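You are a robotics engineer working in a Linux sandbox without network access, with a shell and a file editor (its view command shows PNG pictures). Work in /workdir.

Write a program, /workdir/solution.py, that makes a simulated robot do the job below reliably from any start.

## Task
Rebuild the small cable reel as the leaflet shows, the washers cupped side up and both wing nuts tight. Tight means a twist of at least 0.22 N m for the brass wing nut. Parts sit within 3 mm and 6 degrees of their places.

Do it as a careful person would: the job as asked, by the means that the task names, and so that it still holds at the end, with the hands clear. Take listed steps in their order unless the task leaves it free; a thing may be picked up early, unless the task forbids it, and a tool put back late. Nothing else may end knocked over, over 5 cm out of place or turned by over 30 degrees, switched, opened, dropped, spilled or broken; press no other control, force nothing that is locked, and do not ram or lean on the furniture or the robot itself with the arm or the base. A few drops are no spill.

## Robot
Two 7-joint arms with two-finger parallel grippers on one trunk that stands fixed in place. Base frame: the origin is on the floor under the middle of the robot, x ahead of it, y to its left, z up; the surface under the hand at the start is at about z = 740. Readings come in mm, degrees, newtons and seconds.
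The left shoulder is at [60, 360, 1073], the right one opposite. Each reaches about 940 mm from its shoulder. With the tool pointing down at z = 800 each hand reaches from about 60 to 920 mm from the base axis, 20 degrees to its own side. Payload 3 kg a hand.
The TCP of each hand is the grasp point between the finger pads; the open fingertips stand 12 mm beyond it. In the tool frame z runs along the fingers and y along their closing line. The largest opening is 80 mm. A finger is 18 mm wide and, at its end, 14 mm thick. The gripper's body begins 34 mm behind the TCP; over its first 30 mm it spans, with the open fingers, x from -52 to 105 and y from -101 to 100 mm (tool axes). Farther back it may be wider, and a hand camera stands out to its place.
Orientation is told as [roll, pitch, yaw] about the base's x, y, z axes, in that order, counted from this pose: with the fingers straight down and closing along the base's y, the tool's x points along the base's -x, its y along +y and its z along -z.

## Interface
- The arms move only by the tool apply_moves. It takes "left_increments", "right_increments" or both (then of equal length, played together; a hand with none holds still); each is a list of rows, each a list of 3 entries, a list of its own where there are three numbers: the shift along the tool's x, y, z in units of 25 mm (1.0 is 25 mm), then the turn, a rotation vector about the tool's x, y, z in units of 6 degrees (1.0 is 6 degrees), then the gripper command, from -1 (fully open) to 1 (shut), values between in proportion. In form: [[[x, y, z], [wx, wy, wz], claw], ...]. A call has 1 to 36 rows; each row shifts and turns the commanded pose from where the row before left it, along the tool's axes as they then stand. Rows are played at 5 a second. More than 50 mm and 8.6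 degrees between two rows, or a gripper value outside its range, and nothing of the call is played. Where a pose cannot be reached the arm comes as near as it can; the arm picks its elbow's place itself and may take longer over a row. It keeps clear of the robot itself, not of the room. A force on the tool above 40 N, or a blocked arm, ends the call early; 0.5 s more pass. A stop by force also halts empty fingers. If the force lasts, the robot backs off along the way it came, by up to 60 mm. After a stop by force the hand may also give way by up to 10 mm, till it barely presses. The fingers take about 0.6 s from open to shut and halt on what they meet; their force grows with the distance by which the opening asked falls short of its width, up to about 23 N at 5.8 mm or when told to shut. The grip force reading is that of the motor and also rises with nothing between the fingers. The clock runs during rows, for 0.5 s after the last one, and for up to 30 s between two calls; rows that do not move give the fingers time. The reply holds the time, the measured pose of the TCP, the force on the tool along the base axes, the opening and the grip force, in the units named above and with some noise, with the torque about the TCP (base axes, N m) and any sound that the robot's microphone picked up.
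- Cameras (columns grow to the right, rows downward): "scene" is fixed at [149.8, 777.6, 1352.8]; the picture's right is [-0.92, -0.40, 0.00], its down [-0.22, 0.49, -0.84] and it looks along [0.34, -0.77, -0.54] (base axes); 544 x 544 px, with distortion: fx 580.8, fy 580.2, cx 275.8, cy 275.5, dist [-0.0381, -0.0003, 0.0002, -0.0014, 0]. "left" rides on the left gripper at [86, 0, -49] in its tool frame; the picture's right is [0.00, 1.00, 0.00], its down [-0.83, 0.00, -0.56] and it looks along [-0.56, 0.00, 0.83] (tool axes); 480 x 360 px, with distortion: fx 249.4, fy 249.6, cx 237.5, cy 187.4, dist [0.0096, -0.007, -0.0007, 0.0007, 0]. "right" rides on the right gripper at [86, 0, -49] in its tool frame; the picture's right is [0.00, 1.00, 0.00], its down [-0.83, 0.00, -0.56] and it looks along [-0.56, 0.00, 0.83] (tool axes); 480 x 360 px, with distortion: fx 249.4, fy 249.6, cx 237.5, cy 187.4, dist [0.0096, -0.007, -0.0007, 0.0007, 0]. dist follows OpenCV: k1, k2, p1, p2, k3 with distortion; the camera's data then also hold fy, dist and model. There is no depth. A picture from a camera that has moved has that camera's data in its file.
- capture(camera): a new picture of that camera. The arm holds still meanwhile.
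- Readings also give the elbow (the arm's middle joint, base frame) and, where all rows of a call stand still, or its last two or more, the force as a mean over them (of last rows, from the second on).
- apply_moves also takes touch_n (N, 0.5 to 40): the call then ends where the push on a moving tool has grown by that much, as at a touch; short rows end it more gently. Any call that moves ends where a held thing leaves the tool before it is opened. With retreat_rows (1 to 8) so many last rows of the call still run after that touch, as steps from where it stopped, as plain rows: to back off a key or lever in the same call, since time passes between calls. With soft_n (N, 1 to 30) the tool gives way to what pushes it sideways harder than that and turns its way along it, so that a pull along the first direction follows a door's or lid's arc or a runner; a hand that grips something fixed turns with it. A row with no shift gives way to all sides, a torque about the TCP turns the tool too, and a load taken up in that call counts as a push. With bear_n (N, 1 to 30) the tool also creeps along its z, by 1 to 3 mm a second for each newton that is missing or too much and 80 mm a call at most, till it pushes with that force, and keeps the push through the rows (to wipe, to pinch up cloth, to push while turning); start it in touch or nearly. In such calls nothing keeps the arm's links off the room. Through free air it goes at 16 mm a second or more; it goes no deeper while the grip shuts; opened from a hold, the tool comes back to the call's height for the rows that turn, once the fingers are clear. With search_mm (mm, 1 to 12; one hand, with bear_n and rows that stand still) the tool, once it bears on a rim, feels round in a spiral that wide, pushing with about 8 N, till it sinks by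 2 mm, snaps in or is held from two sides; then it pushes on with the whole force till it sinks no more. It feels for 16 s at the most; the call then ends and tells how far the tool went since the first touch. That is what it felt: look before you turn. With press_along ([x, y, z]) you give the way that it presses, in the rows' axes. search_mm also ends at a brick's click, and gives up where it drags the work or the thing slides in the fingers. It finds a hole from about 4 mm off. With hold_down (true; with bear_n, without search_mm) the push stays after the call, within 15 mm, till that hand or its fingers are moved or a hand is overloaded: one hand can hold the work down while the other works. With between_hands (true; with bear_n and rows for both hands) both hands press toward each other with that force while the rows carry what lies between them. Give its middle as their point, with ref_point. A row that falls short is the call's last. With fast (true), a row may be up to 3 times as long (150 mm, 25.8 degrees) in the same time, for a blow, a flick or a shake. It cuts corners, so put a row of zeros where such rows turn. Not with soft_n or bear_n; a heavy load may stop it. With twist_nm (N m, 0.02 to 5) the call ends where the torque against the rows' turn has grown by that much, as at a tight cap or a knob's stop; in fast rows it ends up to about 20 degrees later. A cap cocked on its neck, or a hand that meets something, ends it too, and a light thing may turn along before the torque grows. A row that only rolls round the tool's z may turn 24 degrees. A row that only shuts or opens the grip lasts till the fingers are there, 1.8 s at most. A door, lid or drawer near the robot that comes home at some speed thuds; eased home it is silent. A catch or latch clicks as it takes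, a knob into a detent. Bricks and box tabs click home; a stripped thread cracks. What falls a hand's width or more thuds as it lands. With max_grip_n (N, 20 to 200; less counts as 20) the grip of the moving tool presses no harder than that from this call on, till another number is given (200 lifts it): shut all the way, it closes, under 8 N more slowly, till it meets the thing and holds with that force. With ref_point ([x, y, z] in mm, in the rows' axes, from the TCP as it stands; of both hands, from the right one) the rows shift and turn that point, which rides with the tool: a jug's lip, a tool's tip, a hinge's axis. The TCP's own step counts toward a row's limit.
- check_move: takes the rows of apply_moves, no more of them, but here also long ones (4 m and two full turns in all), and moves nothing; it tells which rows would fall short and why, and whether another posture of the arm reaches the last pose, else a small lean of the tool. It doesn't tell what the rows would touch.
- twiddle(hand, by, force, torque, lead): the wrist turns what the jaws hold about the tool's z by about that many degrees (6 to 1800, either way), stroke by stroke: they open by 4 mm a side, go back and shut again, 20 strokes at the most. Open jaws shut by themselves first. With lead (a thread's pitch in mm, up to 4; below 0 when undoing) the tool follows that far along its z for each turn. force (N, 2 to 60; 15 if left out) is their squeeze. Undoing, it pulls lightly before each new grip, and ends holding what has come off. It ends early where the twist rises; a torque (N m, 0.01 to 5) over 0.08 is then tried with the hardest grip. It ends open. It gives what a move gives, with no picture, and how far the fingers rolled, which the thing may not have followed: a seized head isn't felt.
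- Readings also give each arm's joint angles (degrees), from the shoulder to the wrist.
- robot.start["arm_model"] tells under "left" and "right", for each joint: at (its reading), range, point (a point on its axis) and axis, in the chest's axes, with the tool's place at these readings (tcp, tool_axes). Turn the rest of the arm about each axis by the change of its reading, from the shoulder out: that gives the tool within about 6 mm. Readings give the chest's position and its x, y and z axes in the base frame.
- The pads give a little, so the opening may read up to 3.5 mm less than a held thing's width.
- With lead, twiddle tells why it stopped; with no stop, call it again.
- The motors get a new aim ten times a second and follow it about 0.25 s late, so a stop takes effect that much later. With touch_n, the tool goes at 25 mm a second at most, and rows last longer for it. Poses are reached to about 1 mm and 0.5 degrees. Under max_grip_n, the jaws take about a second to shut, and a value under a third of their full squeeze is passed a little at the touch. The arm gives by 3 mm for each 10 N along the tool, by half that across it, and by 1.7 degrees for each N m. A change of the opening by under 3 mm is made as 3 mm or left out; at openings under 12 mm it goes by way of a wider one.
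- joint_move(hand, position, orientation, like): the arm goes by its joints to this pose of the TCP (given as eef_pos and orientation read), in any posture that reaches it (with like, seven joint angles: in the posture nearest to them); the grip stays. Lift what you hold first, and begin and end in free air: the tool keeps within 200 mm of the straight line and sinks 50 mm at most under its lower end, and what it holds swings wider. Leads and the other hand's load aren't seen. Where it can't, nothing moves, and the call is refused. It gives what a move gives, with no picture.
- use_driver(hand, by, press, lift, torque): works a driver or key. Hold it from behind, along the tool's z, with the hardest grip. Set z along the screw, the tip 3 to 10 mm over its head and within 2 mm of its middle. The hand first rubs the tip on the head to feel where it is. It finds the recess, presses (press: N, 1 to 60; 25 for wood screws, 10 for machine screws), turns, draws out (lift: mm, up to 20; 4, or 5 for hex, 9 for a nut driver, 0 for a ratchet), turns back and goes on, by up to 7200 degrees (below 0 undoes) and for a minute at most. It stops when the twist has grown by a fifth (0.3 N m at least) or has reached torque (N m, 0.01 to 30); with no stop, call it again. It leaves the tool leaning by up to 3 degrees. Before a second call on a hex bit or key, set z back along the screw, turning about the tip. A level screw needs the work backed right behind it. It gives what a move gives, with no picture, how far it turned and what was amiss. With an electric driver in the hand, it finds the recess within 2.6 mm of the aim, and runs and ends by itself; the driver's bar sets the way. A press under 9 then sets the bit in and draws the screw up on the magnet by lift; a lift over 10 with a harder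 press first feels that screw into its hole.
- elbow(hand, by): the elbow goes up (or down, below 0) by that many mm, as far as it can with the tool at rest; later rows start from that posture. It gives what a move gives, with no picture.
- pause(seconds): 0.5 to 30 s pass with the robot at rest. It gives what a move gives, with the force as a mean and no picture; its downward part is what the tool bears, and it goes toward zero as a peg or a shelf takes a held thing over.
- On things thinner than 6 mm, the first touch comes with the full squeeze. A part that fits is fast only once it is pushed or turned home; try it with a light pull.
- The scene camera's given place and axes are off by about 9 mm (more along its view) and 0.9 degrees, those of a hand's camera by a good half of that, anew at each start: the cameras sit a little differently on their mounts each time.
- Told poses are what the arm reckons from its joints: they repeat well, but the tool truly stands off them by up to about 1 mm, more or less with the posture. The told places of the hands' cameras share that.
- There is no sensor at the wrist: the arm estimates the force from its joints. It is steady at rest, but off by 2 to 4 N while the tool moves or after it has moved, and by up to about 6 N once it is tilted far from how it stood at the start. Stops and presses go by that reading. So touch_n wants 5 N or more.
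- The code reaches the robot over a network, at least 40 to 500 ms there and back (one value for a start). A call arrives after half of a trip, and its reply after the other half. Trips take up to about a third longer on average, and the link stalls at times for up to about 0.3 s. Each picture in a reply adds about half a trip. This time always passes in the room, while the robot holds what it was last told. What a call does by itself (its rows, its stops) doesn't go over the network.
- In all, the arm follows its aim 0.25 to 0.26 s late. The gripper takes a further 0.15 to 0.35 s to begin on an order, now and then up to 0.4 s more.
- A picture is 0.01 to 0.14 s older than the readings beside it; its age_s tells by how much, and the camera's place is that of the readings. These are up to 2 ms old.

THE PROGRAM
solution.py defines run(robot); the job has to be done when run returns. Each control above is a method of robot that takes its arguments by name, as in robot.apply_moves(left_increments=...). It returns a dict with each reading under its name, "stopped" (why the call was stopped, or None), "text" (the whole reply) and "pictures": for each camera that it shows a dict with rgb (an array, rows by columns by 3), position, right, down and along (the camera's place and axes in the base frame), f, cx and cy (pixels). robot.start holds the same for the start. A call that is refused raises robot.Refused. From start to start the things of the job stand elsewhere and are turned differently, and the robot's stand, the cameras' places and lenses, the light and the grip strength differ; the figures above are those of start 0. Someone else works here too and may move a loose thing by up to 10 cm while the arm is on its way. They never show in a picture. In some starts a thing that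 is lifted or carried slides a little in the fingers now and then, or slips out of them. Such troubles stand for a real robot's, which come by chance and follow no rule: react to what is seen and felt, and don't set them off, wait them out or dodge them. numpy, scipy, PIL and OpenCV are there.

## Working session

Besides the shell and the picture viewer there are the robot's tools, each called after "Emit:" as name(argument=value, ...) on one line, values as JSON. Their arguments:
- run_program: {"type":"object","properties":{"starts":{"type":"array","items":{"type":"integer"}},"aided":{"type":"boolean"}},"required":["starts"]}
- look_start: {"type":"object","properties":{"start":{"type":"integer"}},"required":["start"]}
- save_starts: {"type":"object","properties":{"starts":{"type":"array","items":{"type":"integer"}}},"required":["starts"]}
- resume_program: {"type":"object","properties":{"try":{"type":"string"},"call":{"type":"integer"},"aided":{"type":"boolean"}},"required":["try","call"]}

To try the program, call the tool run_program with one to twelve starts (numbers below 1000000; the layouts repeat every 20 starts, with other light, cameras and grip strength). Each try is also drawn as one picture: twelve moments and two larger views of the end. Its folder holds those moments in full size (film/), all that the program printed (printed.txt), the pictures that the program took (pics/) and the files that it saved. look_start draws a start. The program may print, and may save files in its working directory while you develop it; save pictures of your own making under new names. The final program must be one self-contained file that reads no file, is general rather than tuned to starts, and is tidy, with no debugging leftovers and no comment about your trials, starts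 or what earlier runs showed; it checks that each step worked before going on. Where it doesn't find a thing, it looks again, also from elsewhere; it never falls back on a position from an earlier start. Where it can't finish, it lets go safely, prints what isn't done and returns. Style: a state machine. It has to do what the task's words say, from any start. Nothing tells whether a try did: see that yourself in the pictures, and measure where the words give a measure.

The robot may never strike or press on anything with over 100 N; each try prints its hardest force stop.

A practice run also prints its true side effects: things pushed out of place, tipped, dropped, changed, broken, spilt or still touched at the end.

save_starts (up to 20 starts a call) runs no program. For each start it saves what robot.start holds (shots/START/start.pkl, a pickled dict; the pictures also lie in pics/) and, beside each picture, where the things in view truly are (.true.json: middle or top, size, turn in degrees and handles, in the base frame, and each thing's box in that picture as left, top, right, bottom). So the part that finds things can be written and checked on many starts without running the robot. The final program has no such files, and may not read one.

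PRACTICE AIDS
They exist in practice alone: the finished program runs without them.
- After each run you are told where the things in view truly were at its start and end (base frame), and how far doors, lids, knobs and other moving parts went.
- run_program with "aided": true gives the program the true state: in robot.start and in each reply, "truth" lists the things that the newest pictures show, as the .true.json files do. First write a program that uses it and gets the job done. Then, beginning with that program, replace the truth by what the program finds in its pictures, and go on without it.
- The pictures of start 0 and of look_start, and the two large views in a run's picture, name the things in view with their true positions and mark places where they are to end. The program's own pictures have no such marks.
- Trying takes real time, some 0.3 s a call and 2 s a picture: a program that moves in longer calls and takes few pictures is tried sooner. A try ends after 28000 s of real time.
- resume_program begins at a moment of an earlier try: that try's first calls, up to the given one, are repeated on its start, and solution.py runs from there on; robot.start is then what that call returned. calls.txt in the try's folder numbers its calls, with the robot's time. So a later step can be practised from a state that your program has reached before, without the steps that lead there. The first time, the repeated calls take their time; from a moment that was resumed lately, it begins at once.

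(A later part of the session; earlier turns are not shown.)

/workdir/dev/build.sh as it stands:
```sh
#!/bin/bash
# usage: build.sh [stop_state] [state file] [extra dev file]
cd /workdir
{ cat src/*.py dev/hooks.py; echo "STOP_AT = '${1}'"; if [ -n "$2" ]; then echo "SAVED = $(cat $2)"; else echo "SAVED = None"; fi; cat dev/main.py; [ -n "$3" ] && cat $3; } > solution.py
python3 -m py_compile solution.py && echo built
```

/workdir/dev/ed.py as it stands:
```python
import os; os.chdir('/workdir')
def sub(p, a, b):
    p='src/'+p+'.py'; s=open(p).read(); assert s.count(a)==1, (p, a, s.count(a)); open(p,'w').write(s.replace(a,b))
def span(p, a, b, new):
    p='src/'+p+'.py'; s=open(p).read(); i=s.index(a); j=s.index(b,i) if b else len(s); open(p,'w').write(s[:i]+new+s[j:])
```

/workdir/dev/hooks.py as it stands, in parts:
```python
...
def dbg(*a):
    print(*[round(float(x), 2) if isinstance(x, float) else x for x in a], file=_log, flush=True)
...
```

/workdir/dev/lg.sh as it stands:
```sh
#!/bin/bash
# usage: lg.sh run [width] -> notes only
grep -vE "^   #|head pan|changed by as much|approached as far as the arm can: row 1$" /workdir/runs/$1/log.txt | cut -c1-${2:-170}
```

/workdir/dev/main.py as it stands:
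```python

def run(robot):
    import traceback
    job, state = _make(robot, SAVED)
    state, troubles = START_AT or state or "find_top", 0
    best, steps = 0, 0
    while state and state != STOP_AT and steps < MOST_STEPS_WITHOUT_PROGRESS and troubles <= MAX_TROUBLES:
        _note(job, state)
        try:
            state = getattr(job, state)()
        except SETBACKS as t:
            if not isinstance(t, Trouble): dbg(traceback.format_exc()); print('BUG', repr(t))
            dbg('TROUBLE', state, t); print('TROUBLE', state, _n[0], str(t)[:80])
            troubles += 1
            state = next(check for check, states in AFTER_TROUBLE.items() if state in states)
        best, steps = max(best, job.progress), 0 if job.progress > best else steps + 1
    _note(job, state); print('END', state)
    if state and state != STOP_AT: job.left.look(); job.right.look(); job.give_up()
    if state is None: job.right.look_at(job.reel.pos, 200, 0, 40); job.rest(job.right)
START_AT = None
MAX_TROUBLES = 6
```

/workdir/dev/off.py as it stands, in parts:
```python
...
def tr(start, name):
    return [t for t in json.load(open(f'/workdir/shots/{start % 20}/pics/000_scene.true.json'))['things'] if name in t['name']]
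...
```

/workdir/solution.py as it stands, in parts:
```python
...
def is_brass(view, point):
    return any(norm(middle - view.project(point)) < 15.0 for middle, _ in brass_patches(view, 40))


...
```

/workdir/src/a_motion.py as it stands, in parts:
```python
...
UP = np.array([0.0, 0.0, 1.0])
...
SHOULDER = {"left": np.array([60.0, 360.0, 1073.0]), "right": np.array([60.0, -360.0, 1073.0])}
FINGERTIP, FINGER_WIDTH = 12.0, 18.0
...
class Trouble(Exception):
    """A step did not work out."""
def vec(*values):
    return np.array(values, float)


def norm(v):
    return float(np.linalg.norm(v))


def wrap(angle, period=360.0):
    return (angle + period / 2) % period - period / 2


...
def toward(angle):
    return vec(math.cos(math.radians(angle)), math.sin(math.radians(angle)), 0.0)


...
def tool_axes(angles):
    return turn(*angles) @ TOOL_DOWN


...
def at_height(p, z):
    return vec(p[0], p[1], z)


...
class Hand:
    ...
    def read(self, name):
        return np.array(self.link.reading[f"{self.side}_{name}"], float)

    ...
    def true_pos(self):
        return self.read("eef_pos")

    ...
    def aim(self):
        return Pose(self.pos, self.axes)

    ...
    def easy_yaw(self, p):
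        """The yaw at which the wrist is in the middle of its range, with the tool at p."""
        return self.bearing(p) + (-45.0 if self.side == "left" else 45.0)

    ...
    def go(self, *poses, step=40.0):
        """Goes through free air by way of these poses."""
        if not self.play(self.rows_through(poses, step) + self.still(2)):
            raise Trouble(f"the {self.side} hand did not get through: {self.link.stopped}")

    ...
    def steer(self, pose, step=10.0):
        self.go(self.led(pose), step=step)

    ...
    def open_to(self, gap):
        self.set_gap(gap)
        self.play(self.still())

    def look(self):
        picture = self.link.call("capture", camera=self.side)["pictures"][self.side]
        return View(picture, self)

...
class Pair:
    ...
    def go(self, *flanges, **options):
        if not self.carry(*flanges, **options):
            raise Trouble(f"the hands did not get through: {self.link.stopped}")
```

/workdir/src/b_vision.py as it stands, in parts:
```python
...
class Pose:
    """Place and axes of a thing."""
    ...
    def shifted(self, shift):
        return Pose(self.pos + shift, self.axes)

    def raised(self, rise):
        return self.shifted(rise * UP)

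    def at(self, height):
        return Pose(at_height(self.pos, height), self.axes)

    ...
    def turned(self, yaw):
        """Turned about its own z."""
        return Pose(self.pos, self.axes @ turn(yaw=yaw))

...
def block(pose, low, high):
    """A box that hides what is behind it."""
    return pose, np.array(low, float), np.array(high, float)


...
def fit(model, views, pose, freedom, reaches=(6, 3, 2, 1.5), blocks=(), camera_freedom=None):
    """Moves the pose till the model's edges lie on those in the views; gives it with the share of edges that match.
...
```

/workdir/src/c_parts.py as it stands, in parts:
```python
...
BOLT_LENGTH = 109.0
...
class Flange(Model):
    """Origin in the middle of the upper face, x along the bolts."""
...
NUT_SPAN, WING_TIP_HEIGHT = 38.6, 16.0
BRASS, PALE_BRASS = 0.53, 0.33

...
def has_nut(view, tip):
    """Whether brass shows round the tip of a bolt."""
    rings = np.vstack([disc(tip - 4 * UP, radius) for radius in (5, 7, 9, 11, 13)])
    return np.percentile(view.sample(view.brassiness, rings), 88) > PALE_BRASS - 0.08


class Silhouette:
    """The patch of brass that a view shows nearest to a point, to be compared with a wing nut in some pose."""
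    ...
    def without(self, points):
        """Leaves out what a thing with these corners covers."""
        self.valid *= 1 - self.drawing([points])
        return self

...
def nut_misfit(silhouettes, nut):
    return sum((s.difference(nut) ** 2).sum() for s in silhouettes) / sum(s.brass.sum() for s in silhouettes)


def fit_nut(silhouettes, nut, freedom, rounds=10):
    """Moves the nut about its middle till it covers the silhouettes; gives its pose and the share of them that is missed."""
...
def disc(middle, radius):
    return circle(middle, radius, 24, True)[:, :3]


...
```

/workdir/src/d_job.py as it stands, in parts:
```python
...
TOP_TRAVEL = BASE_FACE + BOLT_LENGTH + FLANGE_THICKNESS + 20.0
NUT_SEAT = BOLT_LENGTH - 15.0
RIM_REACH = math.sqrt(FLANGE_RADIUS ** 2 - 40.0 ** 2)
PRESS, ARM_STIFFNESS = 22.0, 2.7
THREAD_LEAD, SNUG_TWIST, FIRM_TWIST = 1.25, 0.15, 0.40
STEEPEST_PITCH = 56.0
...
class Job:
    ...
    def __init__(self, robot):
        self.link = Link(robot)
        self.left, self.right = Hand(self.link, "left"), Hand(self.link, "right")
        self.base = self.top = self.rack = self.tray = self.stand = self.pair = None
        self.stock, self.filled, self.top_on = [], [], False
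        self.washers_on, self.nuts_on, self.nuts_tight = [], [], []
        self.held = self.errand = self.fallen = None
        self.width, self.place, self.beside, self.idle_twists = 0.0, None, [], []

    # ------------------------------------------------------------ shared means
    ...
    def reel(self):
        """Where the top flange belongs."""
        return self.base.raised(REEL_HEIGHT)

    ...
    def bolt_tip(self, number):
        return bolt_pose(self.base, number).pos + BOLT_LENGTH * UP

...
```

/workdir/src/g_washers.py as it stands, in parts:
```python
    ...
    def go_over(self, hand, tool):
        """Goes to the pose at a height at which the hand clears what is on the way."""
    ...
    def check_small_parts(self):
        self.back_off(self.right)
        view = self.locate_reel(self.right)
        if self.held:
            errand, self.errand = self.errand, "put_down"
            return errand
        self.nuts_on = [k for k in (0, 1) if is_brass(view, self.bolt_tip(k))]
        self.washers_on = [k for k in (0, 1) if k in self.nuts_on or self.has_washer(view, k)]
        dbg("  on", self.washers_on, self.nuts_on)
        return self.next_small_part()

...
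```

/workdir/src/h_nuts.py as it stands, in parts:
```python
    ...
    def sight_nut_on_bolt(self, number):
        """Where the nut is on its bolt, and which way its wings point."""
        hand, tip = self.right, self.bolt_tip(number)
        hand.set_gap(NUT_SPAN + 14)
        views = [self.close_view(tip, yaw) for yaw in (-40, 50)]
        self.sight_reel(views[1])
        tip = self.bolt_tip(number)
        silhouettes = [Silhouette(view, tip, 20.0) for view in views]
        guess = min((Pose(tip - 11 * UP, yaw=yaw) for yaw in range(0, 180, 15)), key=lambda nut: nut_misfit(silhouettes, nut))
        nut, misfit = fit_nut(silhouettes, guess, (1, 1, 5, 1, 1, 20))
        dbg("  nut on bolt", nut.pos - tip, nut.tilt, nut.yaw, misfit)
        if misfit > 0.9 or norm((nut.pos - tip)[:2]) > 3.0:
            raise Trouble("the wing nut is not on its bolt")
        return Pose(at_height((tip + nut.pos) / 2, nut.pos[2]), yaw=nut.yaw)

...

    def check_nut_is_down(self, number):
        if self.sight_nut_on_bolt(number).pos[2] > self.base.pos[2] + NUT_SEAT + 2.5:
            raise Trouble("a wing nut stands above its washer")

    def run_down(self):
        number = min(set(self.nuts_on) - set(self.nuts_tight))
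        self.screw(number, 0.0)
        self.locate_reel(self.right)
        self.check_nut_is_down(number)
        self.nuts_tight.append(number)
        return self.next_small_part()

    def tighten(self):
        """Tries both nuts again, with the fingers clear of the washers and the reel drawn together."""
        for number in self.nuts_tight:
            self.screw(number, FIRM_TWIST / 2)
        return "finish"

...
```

```bash
cd /workdir && cat > /tmp/e2.py <<'EOF'
exec(open('/workdir/dev/ed.py').read())
sub('c_parts', 'BRASS, PALE_BRASS = 0.53, 0.33', 'BRASS, PALE_BRASS = 0.53, 0.27')
sub('c_parts', '88) > PALE_BRASS - 0.08', '88) > PALE_BRASS')
sub('g_washers', 'is_brass(view, self.bolt_tip(k))', 'has_nut(view, self.bolt_tip(k))')
sub('d_job', 'NUT_SEAT = BOLT_LENGTH - 15.0', 'NUT_SEAT = BOLT_LENGTH - 15.4')
sub('d_job', 'PRESS, ARM_STIFFNESS = 22.0, 2.7\n', 'ARM_STIFFNESS = vec(13.0, 13.0, 2.7)\n')
sub('d_job', '0.0, None, [], []\n', '0.0, None, [], [0.0]\n')
span('h_nuts', '        silhouettes = [Silhouette(view, tip, 20.0)', '    def check_nut_is_down', '''        stub = np.vstack([disc(tip, 4.5), disc(tip - 4 * UP, 4.5)])
        silhouettes = [Silhouette(view, tip, 20.0, PALE_BRASS).without(stub) for view in views]
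        guess = min((Pose(tip - 13 * UP, yaw=yaw) for yaw in range(0, 180, 15)), key=lambda nut: nut_misfit(silhouettes, nut))
        nut, misfit = fit_nut(silhouettes, guess, (1, 1, 5, 1, 1, 20))
        dbg("  nut on bolt", nut.pos - tip, nut.tilt, nut.yaw, wrap(nut.yaw - self.base.yaw, 180), misfit)
        if misfit > 0.4 or norm((nut.pos - tip)[:2]) > 3.0:
            raise Trouble("the wing nut is not on its bolt")
        return Pose(at_height((tip + nut.pos) / 2, nut.pos[2]), yaw=nut.yaw)

    def clamp_nut(self, hand, foot, yaw):
        """Takes the nut by its barrel, so that the fingers' edges drive the wings."""
        tool = Pose(foot + (FINGERTIP + 6.5) * UP, tool_axes((0, 0, yaw)))
        hand.go(tool)
        hand.steer(tool)
        hand.open_to(0)
        if abs(hand.gap - 14.5) > 3:
            raise Trouble("the fingers are not on the nut's barrel")

    def reel_swing(self, hand):
        """Keeps track of the reel while the hand is at a nut; gives how far it has turned along since the last look."""
        seen, share = fit(Flange(), [hand.look()], self.reel, (4, 4, 0.5, 0, 0, 6), (14, 8, 4, 2, 1.5), [block(self.reel, (-55, -21, 0), (55, 21, 24))])
        dbg("  swing", seen.pos - self.reel.pos, wrap(seen.yaw - self.reel.yaw), share)
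        if share < 0.4:
            raise Trouble("the reel has slipped")
        swing, self.base = wrap(self.base.yaw - seen.yaw), seen.at(self.base.pos[2])
        return swing

    def spin_nut(self, hand, end, step):
        """Turns the nut on to the end, that far between two looks; False if it takes the reel along."""
        while hand.angles[2] > end + 1:
            swing = min(step, hand.angles[2] - end)
            hand.go(hand.aim.turned(swing / 2), hand.aim.turned(swing).raised(-THREAD_LEAD * swing / 360))
            self.idle_twists.append(hand.read("torque")[2])
            if self.reel_swing(hand) > 6.0:
                return False
        return True

    def twist_home(self, hand, end):
        """Turns the nut on in short steps and presses the reel on the table meanwhile; True if it gets tight.

        The press is straight down, and lighter than what makes the fingers slide down the barrel.
        A nut that drags the pressed reel round with it is tight, whatever the arm feels.
        """
        press = hand.read("ft_force") + np.clip(0.5 * hand.read("grasp_force"), 11.0, 18.0) * UP
        lowest = hand.true_pos[2] - 1.6

        def twist_after(swing):
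            hand.go(hand.aim.shifted((hand.read("ft_force") - press) / ARM_STIFFNESS).turned(swing))
            dbg("  twist", swing, hand.read("torque")[2] - np.median(self.idle_twists), hand.read("ft_force") - press, hand.true_pos[2] - lowest)
            return hand.read("torque")[2] - np.median(self.idle_twists)

        twists, swings, tight = [twist_after(0), twist_after(0)], [0.0], False
        self.reel_swing(hand)
        while not tight and hand.angles[2] > end + 1 and hand.true_pos[2] > lowest:
            twists.append(twist_after(4 if twists[-1] > SNUG_TWIST else 8))
            swings.append(self.reel_swing(hand) if twists[-1] > SNUG_TWIST else 0.0)
            tight = np.median(twists[-3:]) >= FIRM_TWIST or (sum(swings[-2:]) > 3.0 and np.mean(twists[-2:]) > TIGHT_TWIST)
        for _ in range(3):
            if twists[-1] > SNUG_TWIST:
                twists.append(twist_after(-1.5))
        hand.go(hand.aim.at(hand.true_pos[2]))
        return tight

    def screw(self, number, runs_freely):
        """Turns the nut, half a turn at a time, till it is tight."""
        hand, nut = self.right, self.sight_nut_on_bolt(number)
        easy, yaw, seat = hand.easy_yaw(nut.pos), nut.yaw + 5, self.base.pos[2] + NUT_SEAT
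        offset, slack = at_height(nut.pos - self.bolt_tip(number), 0), nut.pos[2] - seat
        for stroke in range(24):
            start = easy + 65 + wrap(yaw - easy - 65, 180)
            end = max(start - 180, easy - 145)
            foot = at_height(self.bolt_tip(number) + offset, seat + max(slack, 0.0))
            if stroke == 0:
                self.go_over(hand, Pose(foot + 50 * UP, tool_axes((0, 0, start))))
            self.clamp_nut(hand, foot, start)
            if runs_freely and slack > 1.7:
                runs_freely, tight = self.spin_nut(hand, end, 180 if slack > 3.0 else 30), False
            else:
                tight = self.twist_home(hand, end)
            dbg("  stroke", stroke, slack, hand.true_pos, hand.read("ft_force"), hand.read("torque")[2], hand.gap, hand.read("grasp_force"))
            hand.open_to(NUT_SPAN + 14)
            if tight:
                hand.go(hand.aim.raised(45))
                return
            yaw = hand.angles[2]
            slack -= THREAD_LEAD * (start - yaw) / 360
        raise Trouble("the nut does not come down")

''')
sub('h_nuts', 'self.screw(number, 0.0)', 'self.screw(number, True)')
sub('h_nuts', 'self.screw(number, FIRM_TWIST / 2)', 'self.screw(number, False)')
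sub('h_nuts', 'NUT_SEAT + 2.5', 'NUT_SEAT + 1.8')
sub('d_job', 'THREAD_LEAD, SNUG_TWIST, FIRM_TWIST = 1.25, 0.15, 0.40', 'THREAD_LEAD = 1.25\nSNUG_TWIST, TIGHT_TWIST, FIRM_TWIST = 0.13, 0.22, 0.40')
EOF
python3 /tmp/e2.py && dev/build.sh && for s in 0 13 16 10; do grep -E "STATE (run_down|set_nut)" runs/042_start$s/log.txt | tr '\n' ';'; echo; done
```

```text
built
STATE set_nut after call 249;STATE run_down after call 263;STATE set_nut after call 431;STATE run_down after call 441;
STATE set_nut after call 202;STATE run_down after call 216;STATE set_nut after call 431;STATE run_down after call 439;
STATE set_nut after call 288;STATE run_down after call 296;STATE run_down after call 444;
STATE set_nut after call 366;STATE run_down after call 380;STATE set_nut after call 584;STATE run_down after call 592;STATE run_down after call 692;STATE run_down after call 704;
```

```bash
cd /workdir && dev/build.sh find_nut runs/042_start16/state296.txt
```

```text
built
```

Emit:
resume_program(try="042_start16", call=296, aided=true)

```text
start 16: the program ran to its end; ended at 877 s after 218 calls; force stops 0; side effects: none; picture: runs/043_start16/film.png
truly, at the start (base frame, mm): bolted reel flange middle [385.0, -83.0, 803.0], turned -62.0 degrees; reel stave middle [394.0, 295.0, 801.0], turned -8.0 degrees; reel stave middle [384.0, 227.0, 801.0], turned -8.0 degrees; reel stave middle [375.0, 160.0, 801.0], turned -8.0 degrees; reel stave middle [513.0, 278.0, 801.0], turned -8.0 degrees; reel stave middle [503.0, 210.0, 801.0], turned -8.0 degrees; reel stave middle [493.0, 143.0, 801.0], turned -8.0 degrees; loose reel flange middle [510.0, -349.0, 790.0], turned -89.0 degrees; cupped washer middle [351.0, -271.0, 761.0], turned -89.0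 degrees; cupped washer middle [352.0, -323.0, 761.0], turned -89.0 degrees; brass wing nut middle [349.0, -445.0, 757.0], turned 157.0 degrees; brass wing nut middle [415.0, -442.0, 757.0], turned 168.0 degrees; leaflet middle [733.0, -8.0, 873.0], turned -91.0 degrees; stave board middle [444.0, 219.0, 750.0], turned -98.0 degrees; flange board middle [465.0, -350.0, 762.0], turned -89.0 degrees
truly, at the end (base frame, mm): bolted reel flange middle [388.0, -77.0, 803.0], turned -63.0 degrees; reel stave middle [330.0, -74.0, 797.0], turned -3.0 degrees; reel stave middle [420.0, -28.0, 797.0], turned -123.0 degrees; reel stave middle [414.0, -128.0, 797.0], turned 117.0 degrees; reel stave middle [357.0, -125.0, 797.0], turned -123.0 degrees; reel stave middle [362.0, -25.0, 797.0], turned -63.0 degrees; reel stave middle [446.0, -80.0, 797.0], turned 177.0 degrees; loose reel flange middle [388.0, -77.0, 843.0], turned -63.0 degrees; cupped washer middle [373.0, -47.0, 851.0], turned -102.0 degrees; cupped washer middle [404.0, -107.0, 851.0], turned -81.0 degrees; brass wing nut middle [347.0, -444.0, 757.0], turned 157.0 degrees; brass wing nut middle [404.0, -107.0, 861.0], turned -14.0 degrees; stave board middle [444.0, 219.0, 750.0], turned -98.0 degrees; flange board middle [465.0, -350.0, 762.0], turned -89.0 degrees; leaflet middle [733.0, -8.0, 873.0], turned -91.0 degrees
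END find_nut
```

```bash
cd /workdir && dev/lg.sh 043_start16 110 | cut -c1-100 | awk '{ if ($1=="twist") printf "%s|", $0; else print }' | sed 's/  */ /g' | cut -c1-900
```

```text
STATE run_down after call 296
 NEW 298 bolted reel flange [385. -83. 803.] -63.0 0
 NEW 298 reel stave [327. -80. 797.] -3.0 0
 NEW 298 reel stave [416. -34. 797.] -122.0 0
 NEW 298 reel stave [ 412. -135. 797.] 118.0 0
 NEW 298 reel stave [ 354. -131. 797.] -123.0 0
 NEW 298 reel stave [358. -32. 797.] -63.0 0
 NEW 298 reel stave [443. -85. 797.] 178.0 0
 NEW 298 brass wing nut [ 347. -444. 757.] 157.0 90
 NEW 298 stave board [444. 219. 750.] -98.0 0
 NEW 298 flange board [ 465. -350. 762.] -89.0 0
 NEW 298 leaflet [733. -8. 873.] -91.0 0
 reel seen [ 0.28 -0.77 -0.47] -0.26 0.92
 nut on bolt [ 0.19 0.37 -8.09] 0.64 10.64 73.28 0.050860934
 swing [0.16 0.43 0.44] 0.04 0.86
 stroke 0 7.31 [ 399.9 -112.9 874.7] [ 1.4 -2.7 1.4] -0.09 14.9 21.2
 swing [ 0.09 -0.04 0.4 ] 0.05 0.88
 stroke 1 6.68 [ 399.7 -113.1 874. ] [-1.3 -1. 1. ] 0.06 14.9 21.4
 swing [0.23 0.63 0.59] -0.01 0.89
 stroke 2 6.06 [ 400. -112.5 873.2] [-1.1 1.9 1.4] -0.02 14.9 20.9
 swing [-0.01 0.78 0.31] 0.06 0.84
 stroke 3 5.43 [ 399.9 -111.7 872.7] [-1.2 -2.6 -0.3] -0.05 14.9 21.2
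 swing [0.5 1.01 0.39] 0.01 0.89
 stroke 4 4.81 [ 399.9 -110.8 873. ] [ 0.2 -2. 2.2] -0.05 14.9 21.1
 swing [0.2 0.8 0.49] 0.1 0.89
 stroke 5 4.18 [ 400.3 -109.9 872.1] [-1. -1. -0.5] -0.11 14.9 21.1
 swing [ 0.3 -0.2 0.39] -0.01 0.85
 stroke 6 3.56 [ 401.1 -110. 871.8] [-1.5 -1.2 3.7] 0.19 14.9 21.2
 swing [-0.75 0.15 0.03] 0.05 0.78
 swing [ 0.1 -0.07 0.02] -0.18 0.84
 swing [0.39 0.75 0.32] 0.28 0.79
 swing [0.53 0.05 0.32] -0.03 0.85
 swing [ 0.62 -0.05 0.44] 0.08 0.85
 swing [ 0.25 -0.18 0.38] 0.09 0.92
 stroke 7 2.93 [ 401.3 -109.5 871.1] [-2.1 -1.3 7. ] -0.15 14.9 21.0
 swing [-0.86 0.47 0.12] 0.0 0.83
 swing [0.57 0.92 0.14] -0.08 0.81
 swing [-0.01 -0.02 0.45] 0.18 0.75
 swing [ 0.37 -0.05 0.41] -0.04 0.85
 swing [ 0.3 -0.19 0.44] 0.08 0.84
 swing [0.03 0.08 0.35] 0.01 0.89
 stroke 8 2.31 [ 402.2 -108.2 870.8] [-3. -3.8 3.4] -0.05 14.9 20.9
 twist 0 -0.01 [-3.6 -1.9 -0.3] 1.6| twist 0 0.02 [-3.5 -1.7 -0.5] 1.6| swing [-0.58 0.28 0.45] 0.25 0.84
 twist 8 -0.04 [-4.8 1.2 3.1] 1.5| twist 8 -0.12 [-1.2 2.2 -1.5] 1.4| twist 8 -0.06 [-3.5 3.9 2.6] 1.4| twist 8 -0.01 [ 0.4 -0.9 -3.3] 1.3| twist 8 0.04 [ 0. -2. 1.8] 1.2| twist 8 0.03 [ 0.6 3.7 -1.2] 1.2| twist 8 -0.04 [ 1.7 -1. -1.2] 0.9| twist 8 0.11 [0.5 0.7 2.2] 0.8| twist 8 0.14 [ 0.8 -0.8 -1.3] 0.7| swing [0.13 0.54 0.05] -0.27 0.77
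 twist 4 0.02 [-1.4 1.9 -0.7] 0.6| twist 8 0.12 [ 1.3 -1.1 -3. ] 0.6| twist 8 0.23 [ 1.7 -1.7 0.5] 0.4| swing [-0.02 -0.11 0.4 ] 0.2 0.76
 twist 4 -0.03 [-4.5 0.9 2.3] 0.3| twist 8 0.03 [-0.5 2.9 -1.6] 0.3| twist 8 0.07 [-0.3 -0.6 0.2] 0.2| twist 8 0.15 [ 0.2 -0.2 0.4] 0.1| swing [ 0.14 -0.04 0.52] -0.12 0.78
 twist 4 0.22 [ 0.9 0.8 -0.6] 0.0| swing [0.03 0.04 0.49] 0.03 0.81
 twist -1.5 -0.01 [ 1.1 0.9 -2.5] 0.0| stroke 9 1.68 [ 402.1 -107.1 869. ] [ 0. -1. 0.5] -0.08 14.9 21.0
 twist 0 0.03 [-2.8 -2.4 -0.6] 1.6| twist 0 0.04 [-2.9 -2.1 -0.6] 1.6| swing [ 0.17 -0. 0.65] -0.13 0.79
 twist 8 -0.06 [ 0.7 -1.2 -3.4] 1.5| twist 8 -0.04 [-0.5 -1.5 1.1] 1.2| twist 8 0.1 [-0.1 -2.9 -1.1] 1.1| twist 8 0.06 [ 0.7 -2.9 -2.1] 0.9| twist 8 0.09 [-0.7 -2.9 -1.4] 0.8| twist 8 0.12 [ 1.7 -0.6 -1.4] 0.8| twist 8 -0.01 [-1.5 -1.2 2.5] 0.7| twist 8 -0.01 [ 0.8 -3. -0.6] 0.8| twist 8 0.16 [ 0.3 -3.4 0.1] 0.8| swing [ 0.3 -0.5 0.49] -0.02 0.76
 twist 4 0.07 [ 0.6 -1. 0.2] 0.7| twist 8 0.09 [-0.9 -0.9 1.1] 0.7| twist 8 -0.02 [-0.6 -3. 0.2] 0.5| twist 8 -0.06 [ 1.7 -0.4 -2.7] 0.4| twist 8 -0.06 [ 1.8 -1.2 -1.6] 0.4| twist 8 0.07 [-4.7 -3.3 3.7] 0.3| twist 8 0.1 [-2. -3.5 2.3] 0.5| twist 8 0.09 [ 3.6 -0.5 -2.2] 0.5| twist 8 0.09 [-0.8 -1.2 -1.8] 0.5| stroke 10 1.26 [ 403.4 -109.1 868.1] [1.8 0.1 1.3] -0.07 14.9 21.0
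 twist 0 -0.02 [-2.8 -2. -0.6] 1.6| twist 0 0.0 [-2.7 -2. -0.6] 1.6| swing [-0.29 0.25 0.29] 0.17 0.72
 twist 8 0.06 [-1.8 -2.3 -0.8] 1.5| twist 8 -0.03 [-1.7 0.2 -0.9] 1.4| twist 8 -0.04 [-0.3 -0.4 0.2] 1.3| twist 8 -0.03 [ 1.5 -1.5 0.6] 1.2| twist 8 0.08 [ 0. 1.4 -1.1] 1.2| twist 8 0.03 [ 0.1 -0.2 0.4] 1.0| twist 8 0.03 [-0.1 -0.2 -2.4] 0.9| twist 8 0.11 [-1.2 -0.8 1.1] 0.8| twist 8 0.1 [ 2.1 -0.5 -0.5] 0.7| twist 8 0.1 [-0.5 -1.8 -1.5] 0.6| twist 8 -0.11 [0.5 0. 0. ] 0.5| twist 8 0.05 [-1.8 -0.2 1. ] 0.5| twist 8 0.13 [-0.1 0.1 2. ] 0.4| twist 8 0.07 [ 0.9 0.1 -3.9] 0.4| twist 8 0.08 [0.9 0.1 0.5] 0.3| twist 8 0.1 [-0.7 -1. 0.7] 0.3| twist 8 0.17 [-0.9 0.4 1.2] 0.2| swing [ 0.43 -0.34 0.2 ] -0.06 0.86
 twist 4 -0.03 [ 0.3 0. -1.3] 0.2| twist 8 0.13 [-0.1 -0.8 1.4] 0.2| twist 8 -0.02 [ 1.5 0.3 -3.4] 0.2| twist 8 0.24 [0. 0.4 4.2] 0.1| swing [-0.17 -0.15 0.1 ] 0.01 0.88
 twist 4 0.1 [ 0.6 0.6 -1.9] 0.1| twist 8 -0.02 [-1. 0. 1.6] 0.1| twist 8 0.03 [-0.7 1.2 -1.5] 0.1| stroke 11 0.77 [ 403.4 -108. 867.5] [0.9 1. 3.8] -0.02 14.9 21.1
 twist 0 0.03 [-2.9 -2.3 -0.7] 1.6| twist 0 0.01 [-2.9 -2.3 -0.7] 1.6| swing [0.16 0.87 0.37] 0.07 0.71
 twist 8 -0.08 [-1.2 -3.1 -1.1] 1.5| twist 8 -0.1 [-2.4 -2.5 1.8] 1.3| twist 8 0.04 [-1. -0.5 0.7] 1.2| twist 8 -0.02 [ 0.8 0.3 -3. ] 1.2| twist 8 0.09 [-3.5 -0.5 1.1] 1.0| twist 8 0.06 [ 2. -1.1 -1.5] 0.9| twist 8 0.04 [1.2 1.1 0.7] 0.9| twist 8 0.03 [ 2.1 -2.1 -1.5] 0.8| twist 8 -0.04 [ 0.3 1.8 -0.2] 0.7| twist 8 0.05 [-2.3 -2.9 2.5] 0.2| twist 8 0.1 [-0.7 0.3 -2. ] 0.2| twist 8 -0.02 [ 3.4 -0.3 0. ] 0.2| twist 8 0.1 [-1.3 2.5 -1.8] 0.2| twist 8 -0.09 [ 1. -1.8 1.4] 0.2| twist 8 0.17 [ 1.4 1.5 -0.6] 0.2| swing [ 0.26 -0.58 0.12] -0.08 0.79
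 twist 4 0.17 [-0.4 -3.5 0.9] 0.1| swing [-0.01 0.02 -0.02] 0.03 0.83
 twist 4 0.06 [ 1.7 -0.8 -2.1] 0.1| twist 8 0.31 [-1.3 -1. 2.2] 0.1| swing [-0.04 -0.02 -0.05] 0.02 0.88
 twist 4 0.33 [-0.8 1. -2. ] 0.1| swing [ 0.04 -0.02 -0.08] -0.03 0.9
 twist 4 0.29 [-1.8 -1.5 0.1] 0.1| swing [-0.03 -0.02 -0.08] -0.05 0.88
 twist 4 0.24 [-0.9 0.3 1.9] 0.1| swing [-0.09 0.01 -0.1 ] -0.03 0.88
 twist 4 0.44 [ 1.5 0.3 -0.6] 0.3| swing [-0.24 0.61 0.05] -0.8 0.88
 twist 4 0.43 [ 0.1 1.1 -1.9] 0.3| swing [-0.01 -0.1 0.05] -0.05 0.87
 twist -1.5 0.26 [-3.6 0.4 1.4] 0.3| twist -1.5 0.04 [-3. 0. 2.3] 0.2| stroke 12 0.13 [ 403. -107.3 867.1] [-1.1 0.9 4.9] 0.01 14.4 21.3
 reel located (array([0.39, 0.54, 0.37]), -0.08209674043934001)
 reel seen [-0.47 -0.37 0.13] -0.05 0.92
 nut on bolt [ 0.46 -0.02 -15. ] 0.98 165.67 48.63 0.06010639
STATE find_nut after call 514
```

```bash
cd /workdir && cat > /tmp/t2.py <<'EOF'
exec(open('/workdir/dev/off.py').read())
for s in range(20):
    b=tr(s,'bolted')[0]; c=np.array(b['centre'][:2]); y=b['yaw']
    bs=[c+34*k*toward(y+90)[:2] for k in (1,-1)]
    lf=tr(s,'leaflet')[0]
    print(s,c,y,'R',[round(norm(p-SHOULDER['right'][:2])) for p in bs],'L',[round(norm(p-SHOULDER['left'][:2])) for p in bs], 'leaf',lf['centre'][:2],lf['yaw'], 'tray', tr(s,'flange board')[0]['centre'][:2], 'rack', tr(s,'stave board')[0]['centre'][:2])
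EOF
python3 /tmp/t2.py; dev/lg.sh 042_start10 150 | grep -B3 -A3 TROUBLE | tail -50
```

```text
0 [456.  15.] 45.0 R [546, 547] L [491, 559] leaf [741.0, 78.0] -93.0 tray [432.0, -260.0] rack [455.0, 300.0]
1 [568.  23.] -95.0 R [662, 611] L [640, 580] leaf [854.0, -38.0] -91.0 tray [554.0, -240.0] rack [549.0, 319.0]
2 [451.  83.] -68.0 R [621, 561] L [498, 462] leaf [770.0, 56.0] -88.0 tray [498.0, -193.0] rack [490.0, 384.0]
TROUBLE set_stave the left hand did not get through: stopped in row 9 (left hand): the held thing left the tool; the commanded pose is now the measure
STATE check_staves after call 61
   NEW 66 reel stave [689. 273. 812.] -18.0 0
  reel located (array([-0.25,  0.56,  0.03]), 0.30124296592862265)
--
  fetch -12.49 [689.07 272.57 847.09] [  0.06   0.02 -17.76] 46.0 [691.65 243.97 837.48] [ 0.    0.   13.78]
  down [-0.37  0.13 -0.09]
      >> stopped in row 4 (left hand): the held thing left the tool; the commanded pose is now the measured one
TROUBLE fetch_stave the left hand did not get through: stopped in row 4 (left hand): the held thing left the tool; the commanded pose is now the measu
STATE check_staves after call 86
  reel located (array([-0.01,  0.17, -0.02]), 0.077738182331899)
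  filled [0, 1]
--
  nuts [array([ 652.72, -351.45,  756.3 ]), array([ 711.1 , -377.28,  747.51])]
STATE take_nut after call 296
  nut found [ 710.7  -376.66  747.56] 88.16 -149.77 -0.28 0.03068982
TROUBLE take_nut there is no room to take the wing nut
STATE check_small_parts after call 300
  reel located (array([-0.43,  0.53,  0.85]), -0.25873120112422043)
  washer placed [ 0.31 -0.19  0.71] 0.44 0.92
--
  nuts [array([ 652.77, -351.53,  756.81]), array([ 711.24, -377.92,  747.12])]
STATE take_nut after call 308
  nut found [ 710.85 -376.4   747.65] 87.33 -149.64 -0.27 0.035397056
TROUBLE take_nut there is no room to take the wing nut
STATE check_small_parts after call 312
  reel located (array([ 0.29, -0.29,  1.08]), -0.019524769028151923)
  washer placed [ 0.23 -0.26  0.98] 0.71 0.9
--
  swing [ 0.26  0.01 -0.3 ] -0.02 0.89
  stroke 4 [746.4  67.4 868.6] [-8.7 -0.5 21.1] 0.09 14.0
      >> right hand out of reach, approached as far as the arm can: row 1 (row 1: the arm is stretched; short by 5.0 mm and 1.0 degrees)
TROUBLE run_down the right hand did not get through: out of reach
STATE check_small_parts after call 687
  reel located (array([ 0.15, -0.07,  0.83]), 0.04909822498666472)
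  on [0, 1] [0, 1]
--
  reel seen [ 0.29 -0.05  0.08] 0.05 0.96
  nut on bolt [  0.23   1.01 -12.38] 1.95 164.01 0.22660172
      >> right hand out of reach, approached as far as the arm can: row 1 (row 1: the arm is stretched; short by 4.0 mm and 0.0 degrees)
TROUBLE run_down the right hand did not get through: out of reach
STATE check_small_parts after call 699
  reel located (array([-0.19,  0.13,  0.65]), -0.0010030630542701147)
  on [0, 1] [0, 1]
--
      >> right hand out of reach, approached as far as the arm can: row 1 (row 1: the arm is stretched; short by 5.0 mm and 0.0 degrees)
  stroke 1 [745.   68.7 868.1] [-5.1  4.8 14.2] 0.2 14.8
      >> right hand out of reach, approached as far as the arm can: row 21 (row 21: the arm is stretched; short by 2.0 mm and 8.0 degrees)
TROUBLE run_down the right hand did not get through: out of reach
STATE check_small_parts after call 730Traceback (most recent call last):
  File "/tmp/t2.py", line 5, in <module>
    lf=tr(s,'leaflet')[0]
       ~~~~~~~~~~~~~~~^^^
IndexError: list index out of range
```

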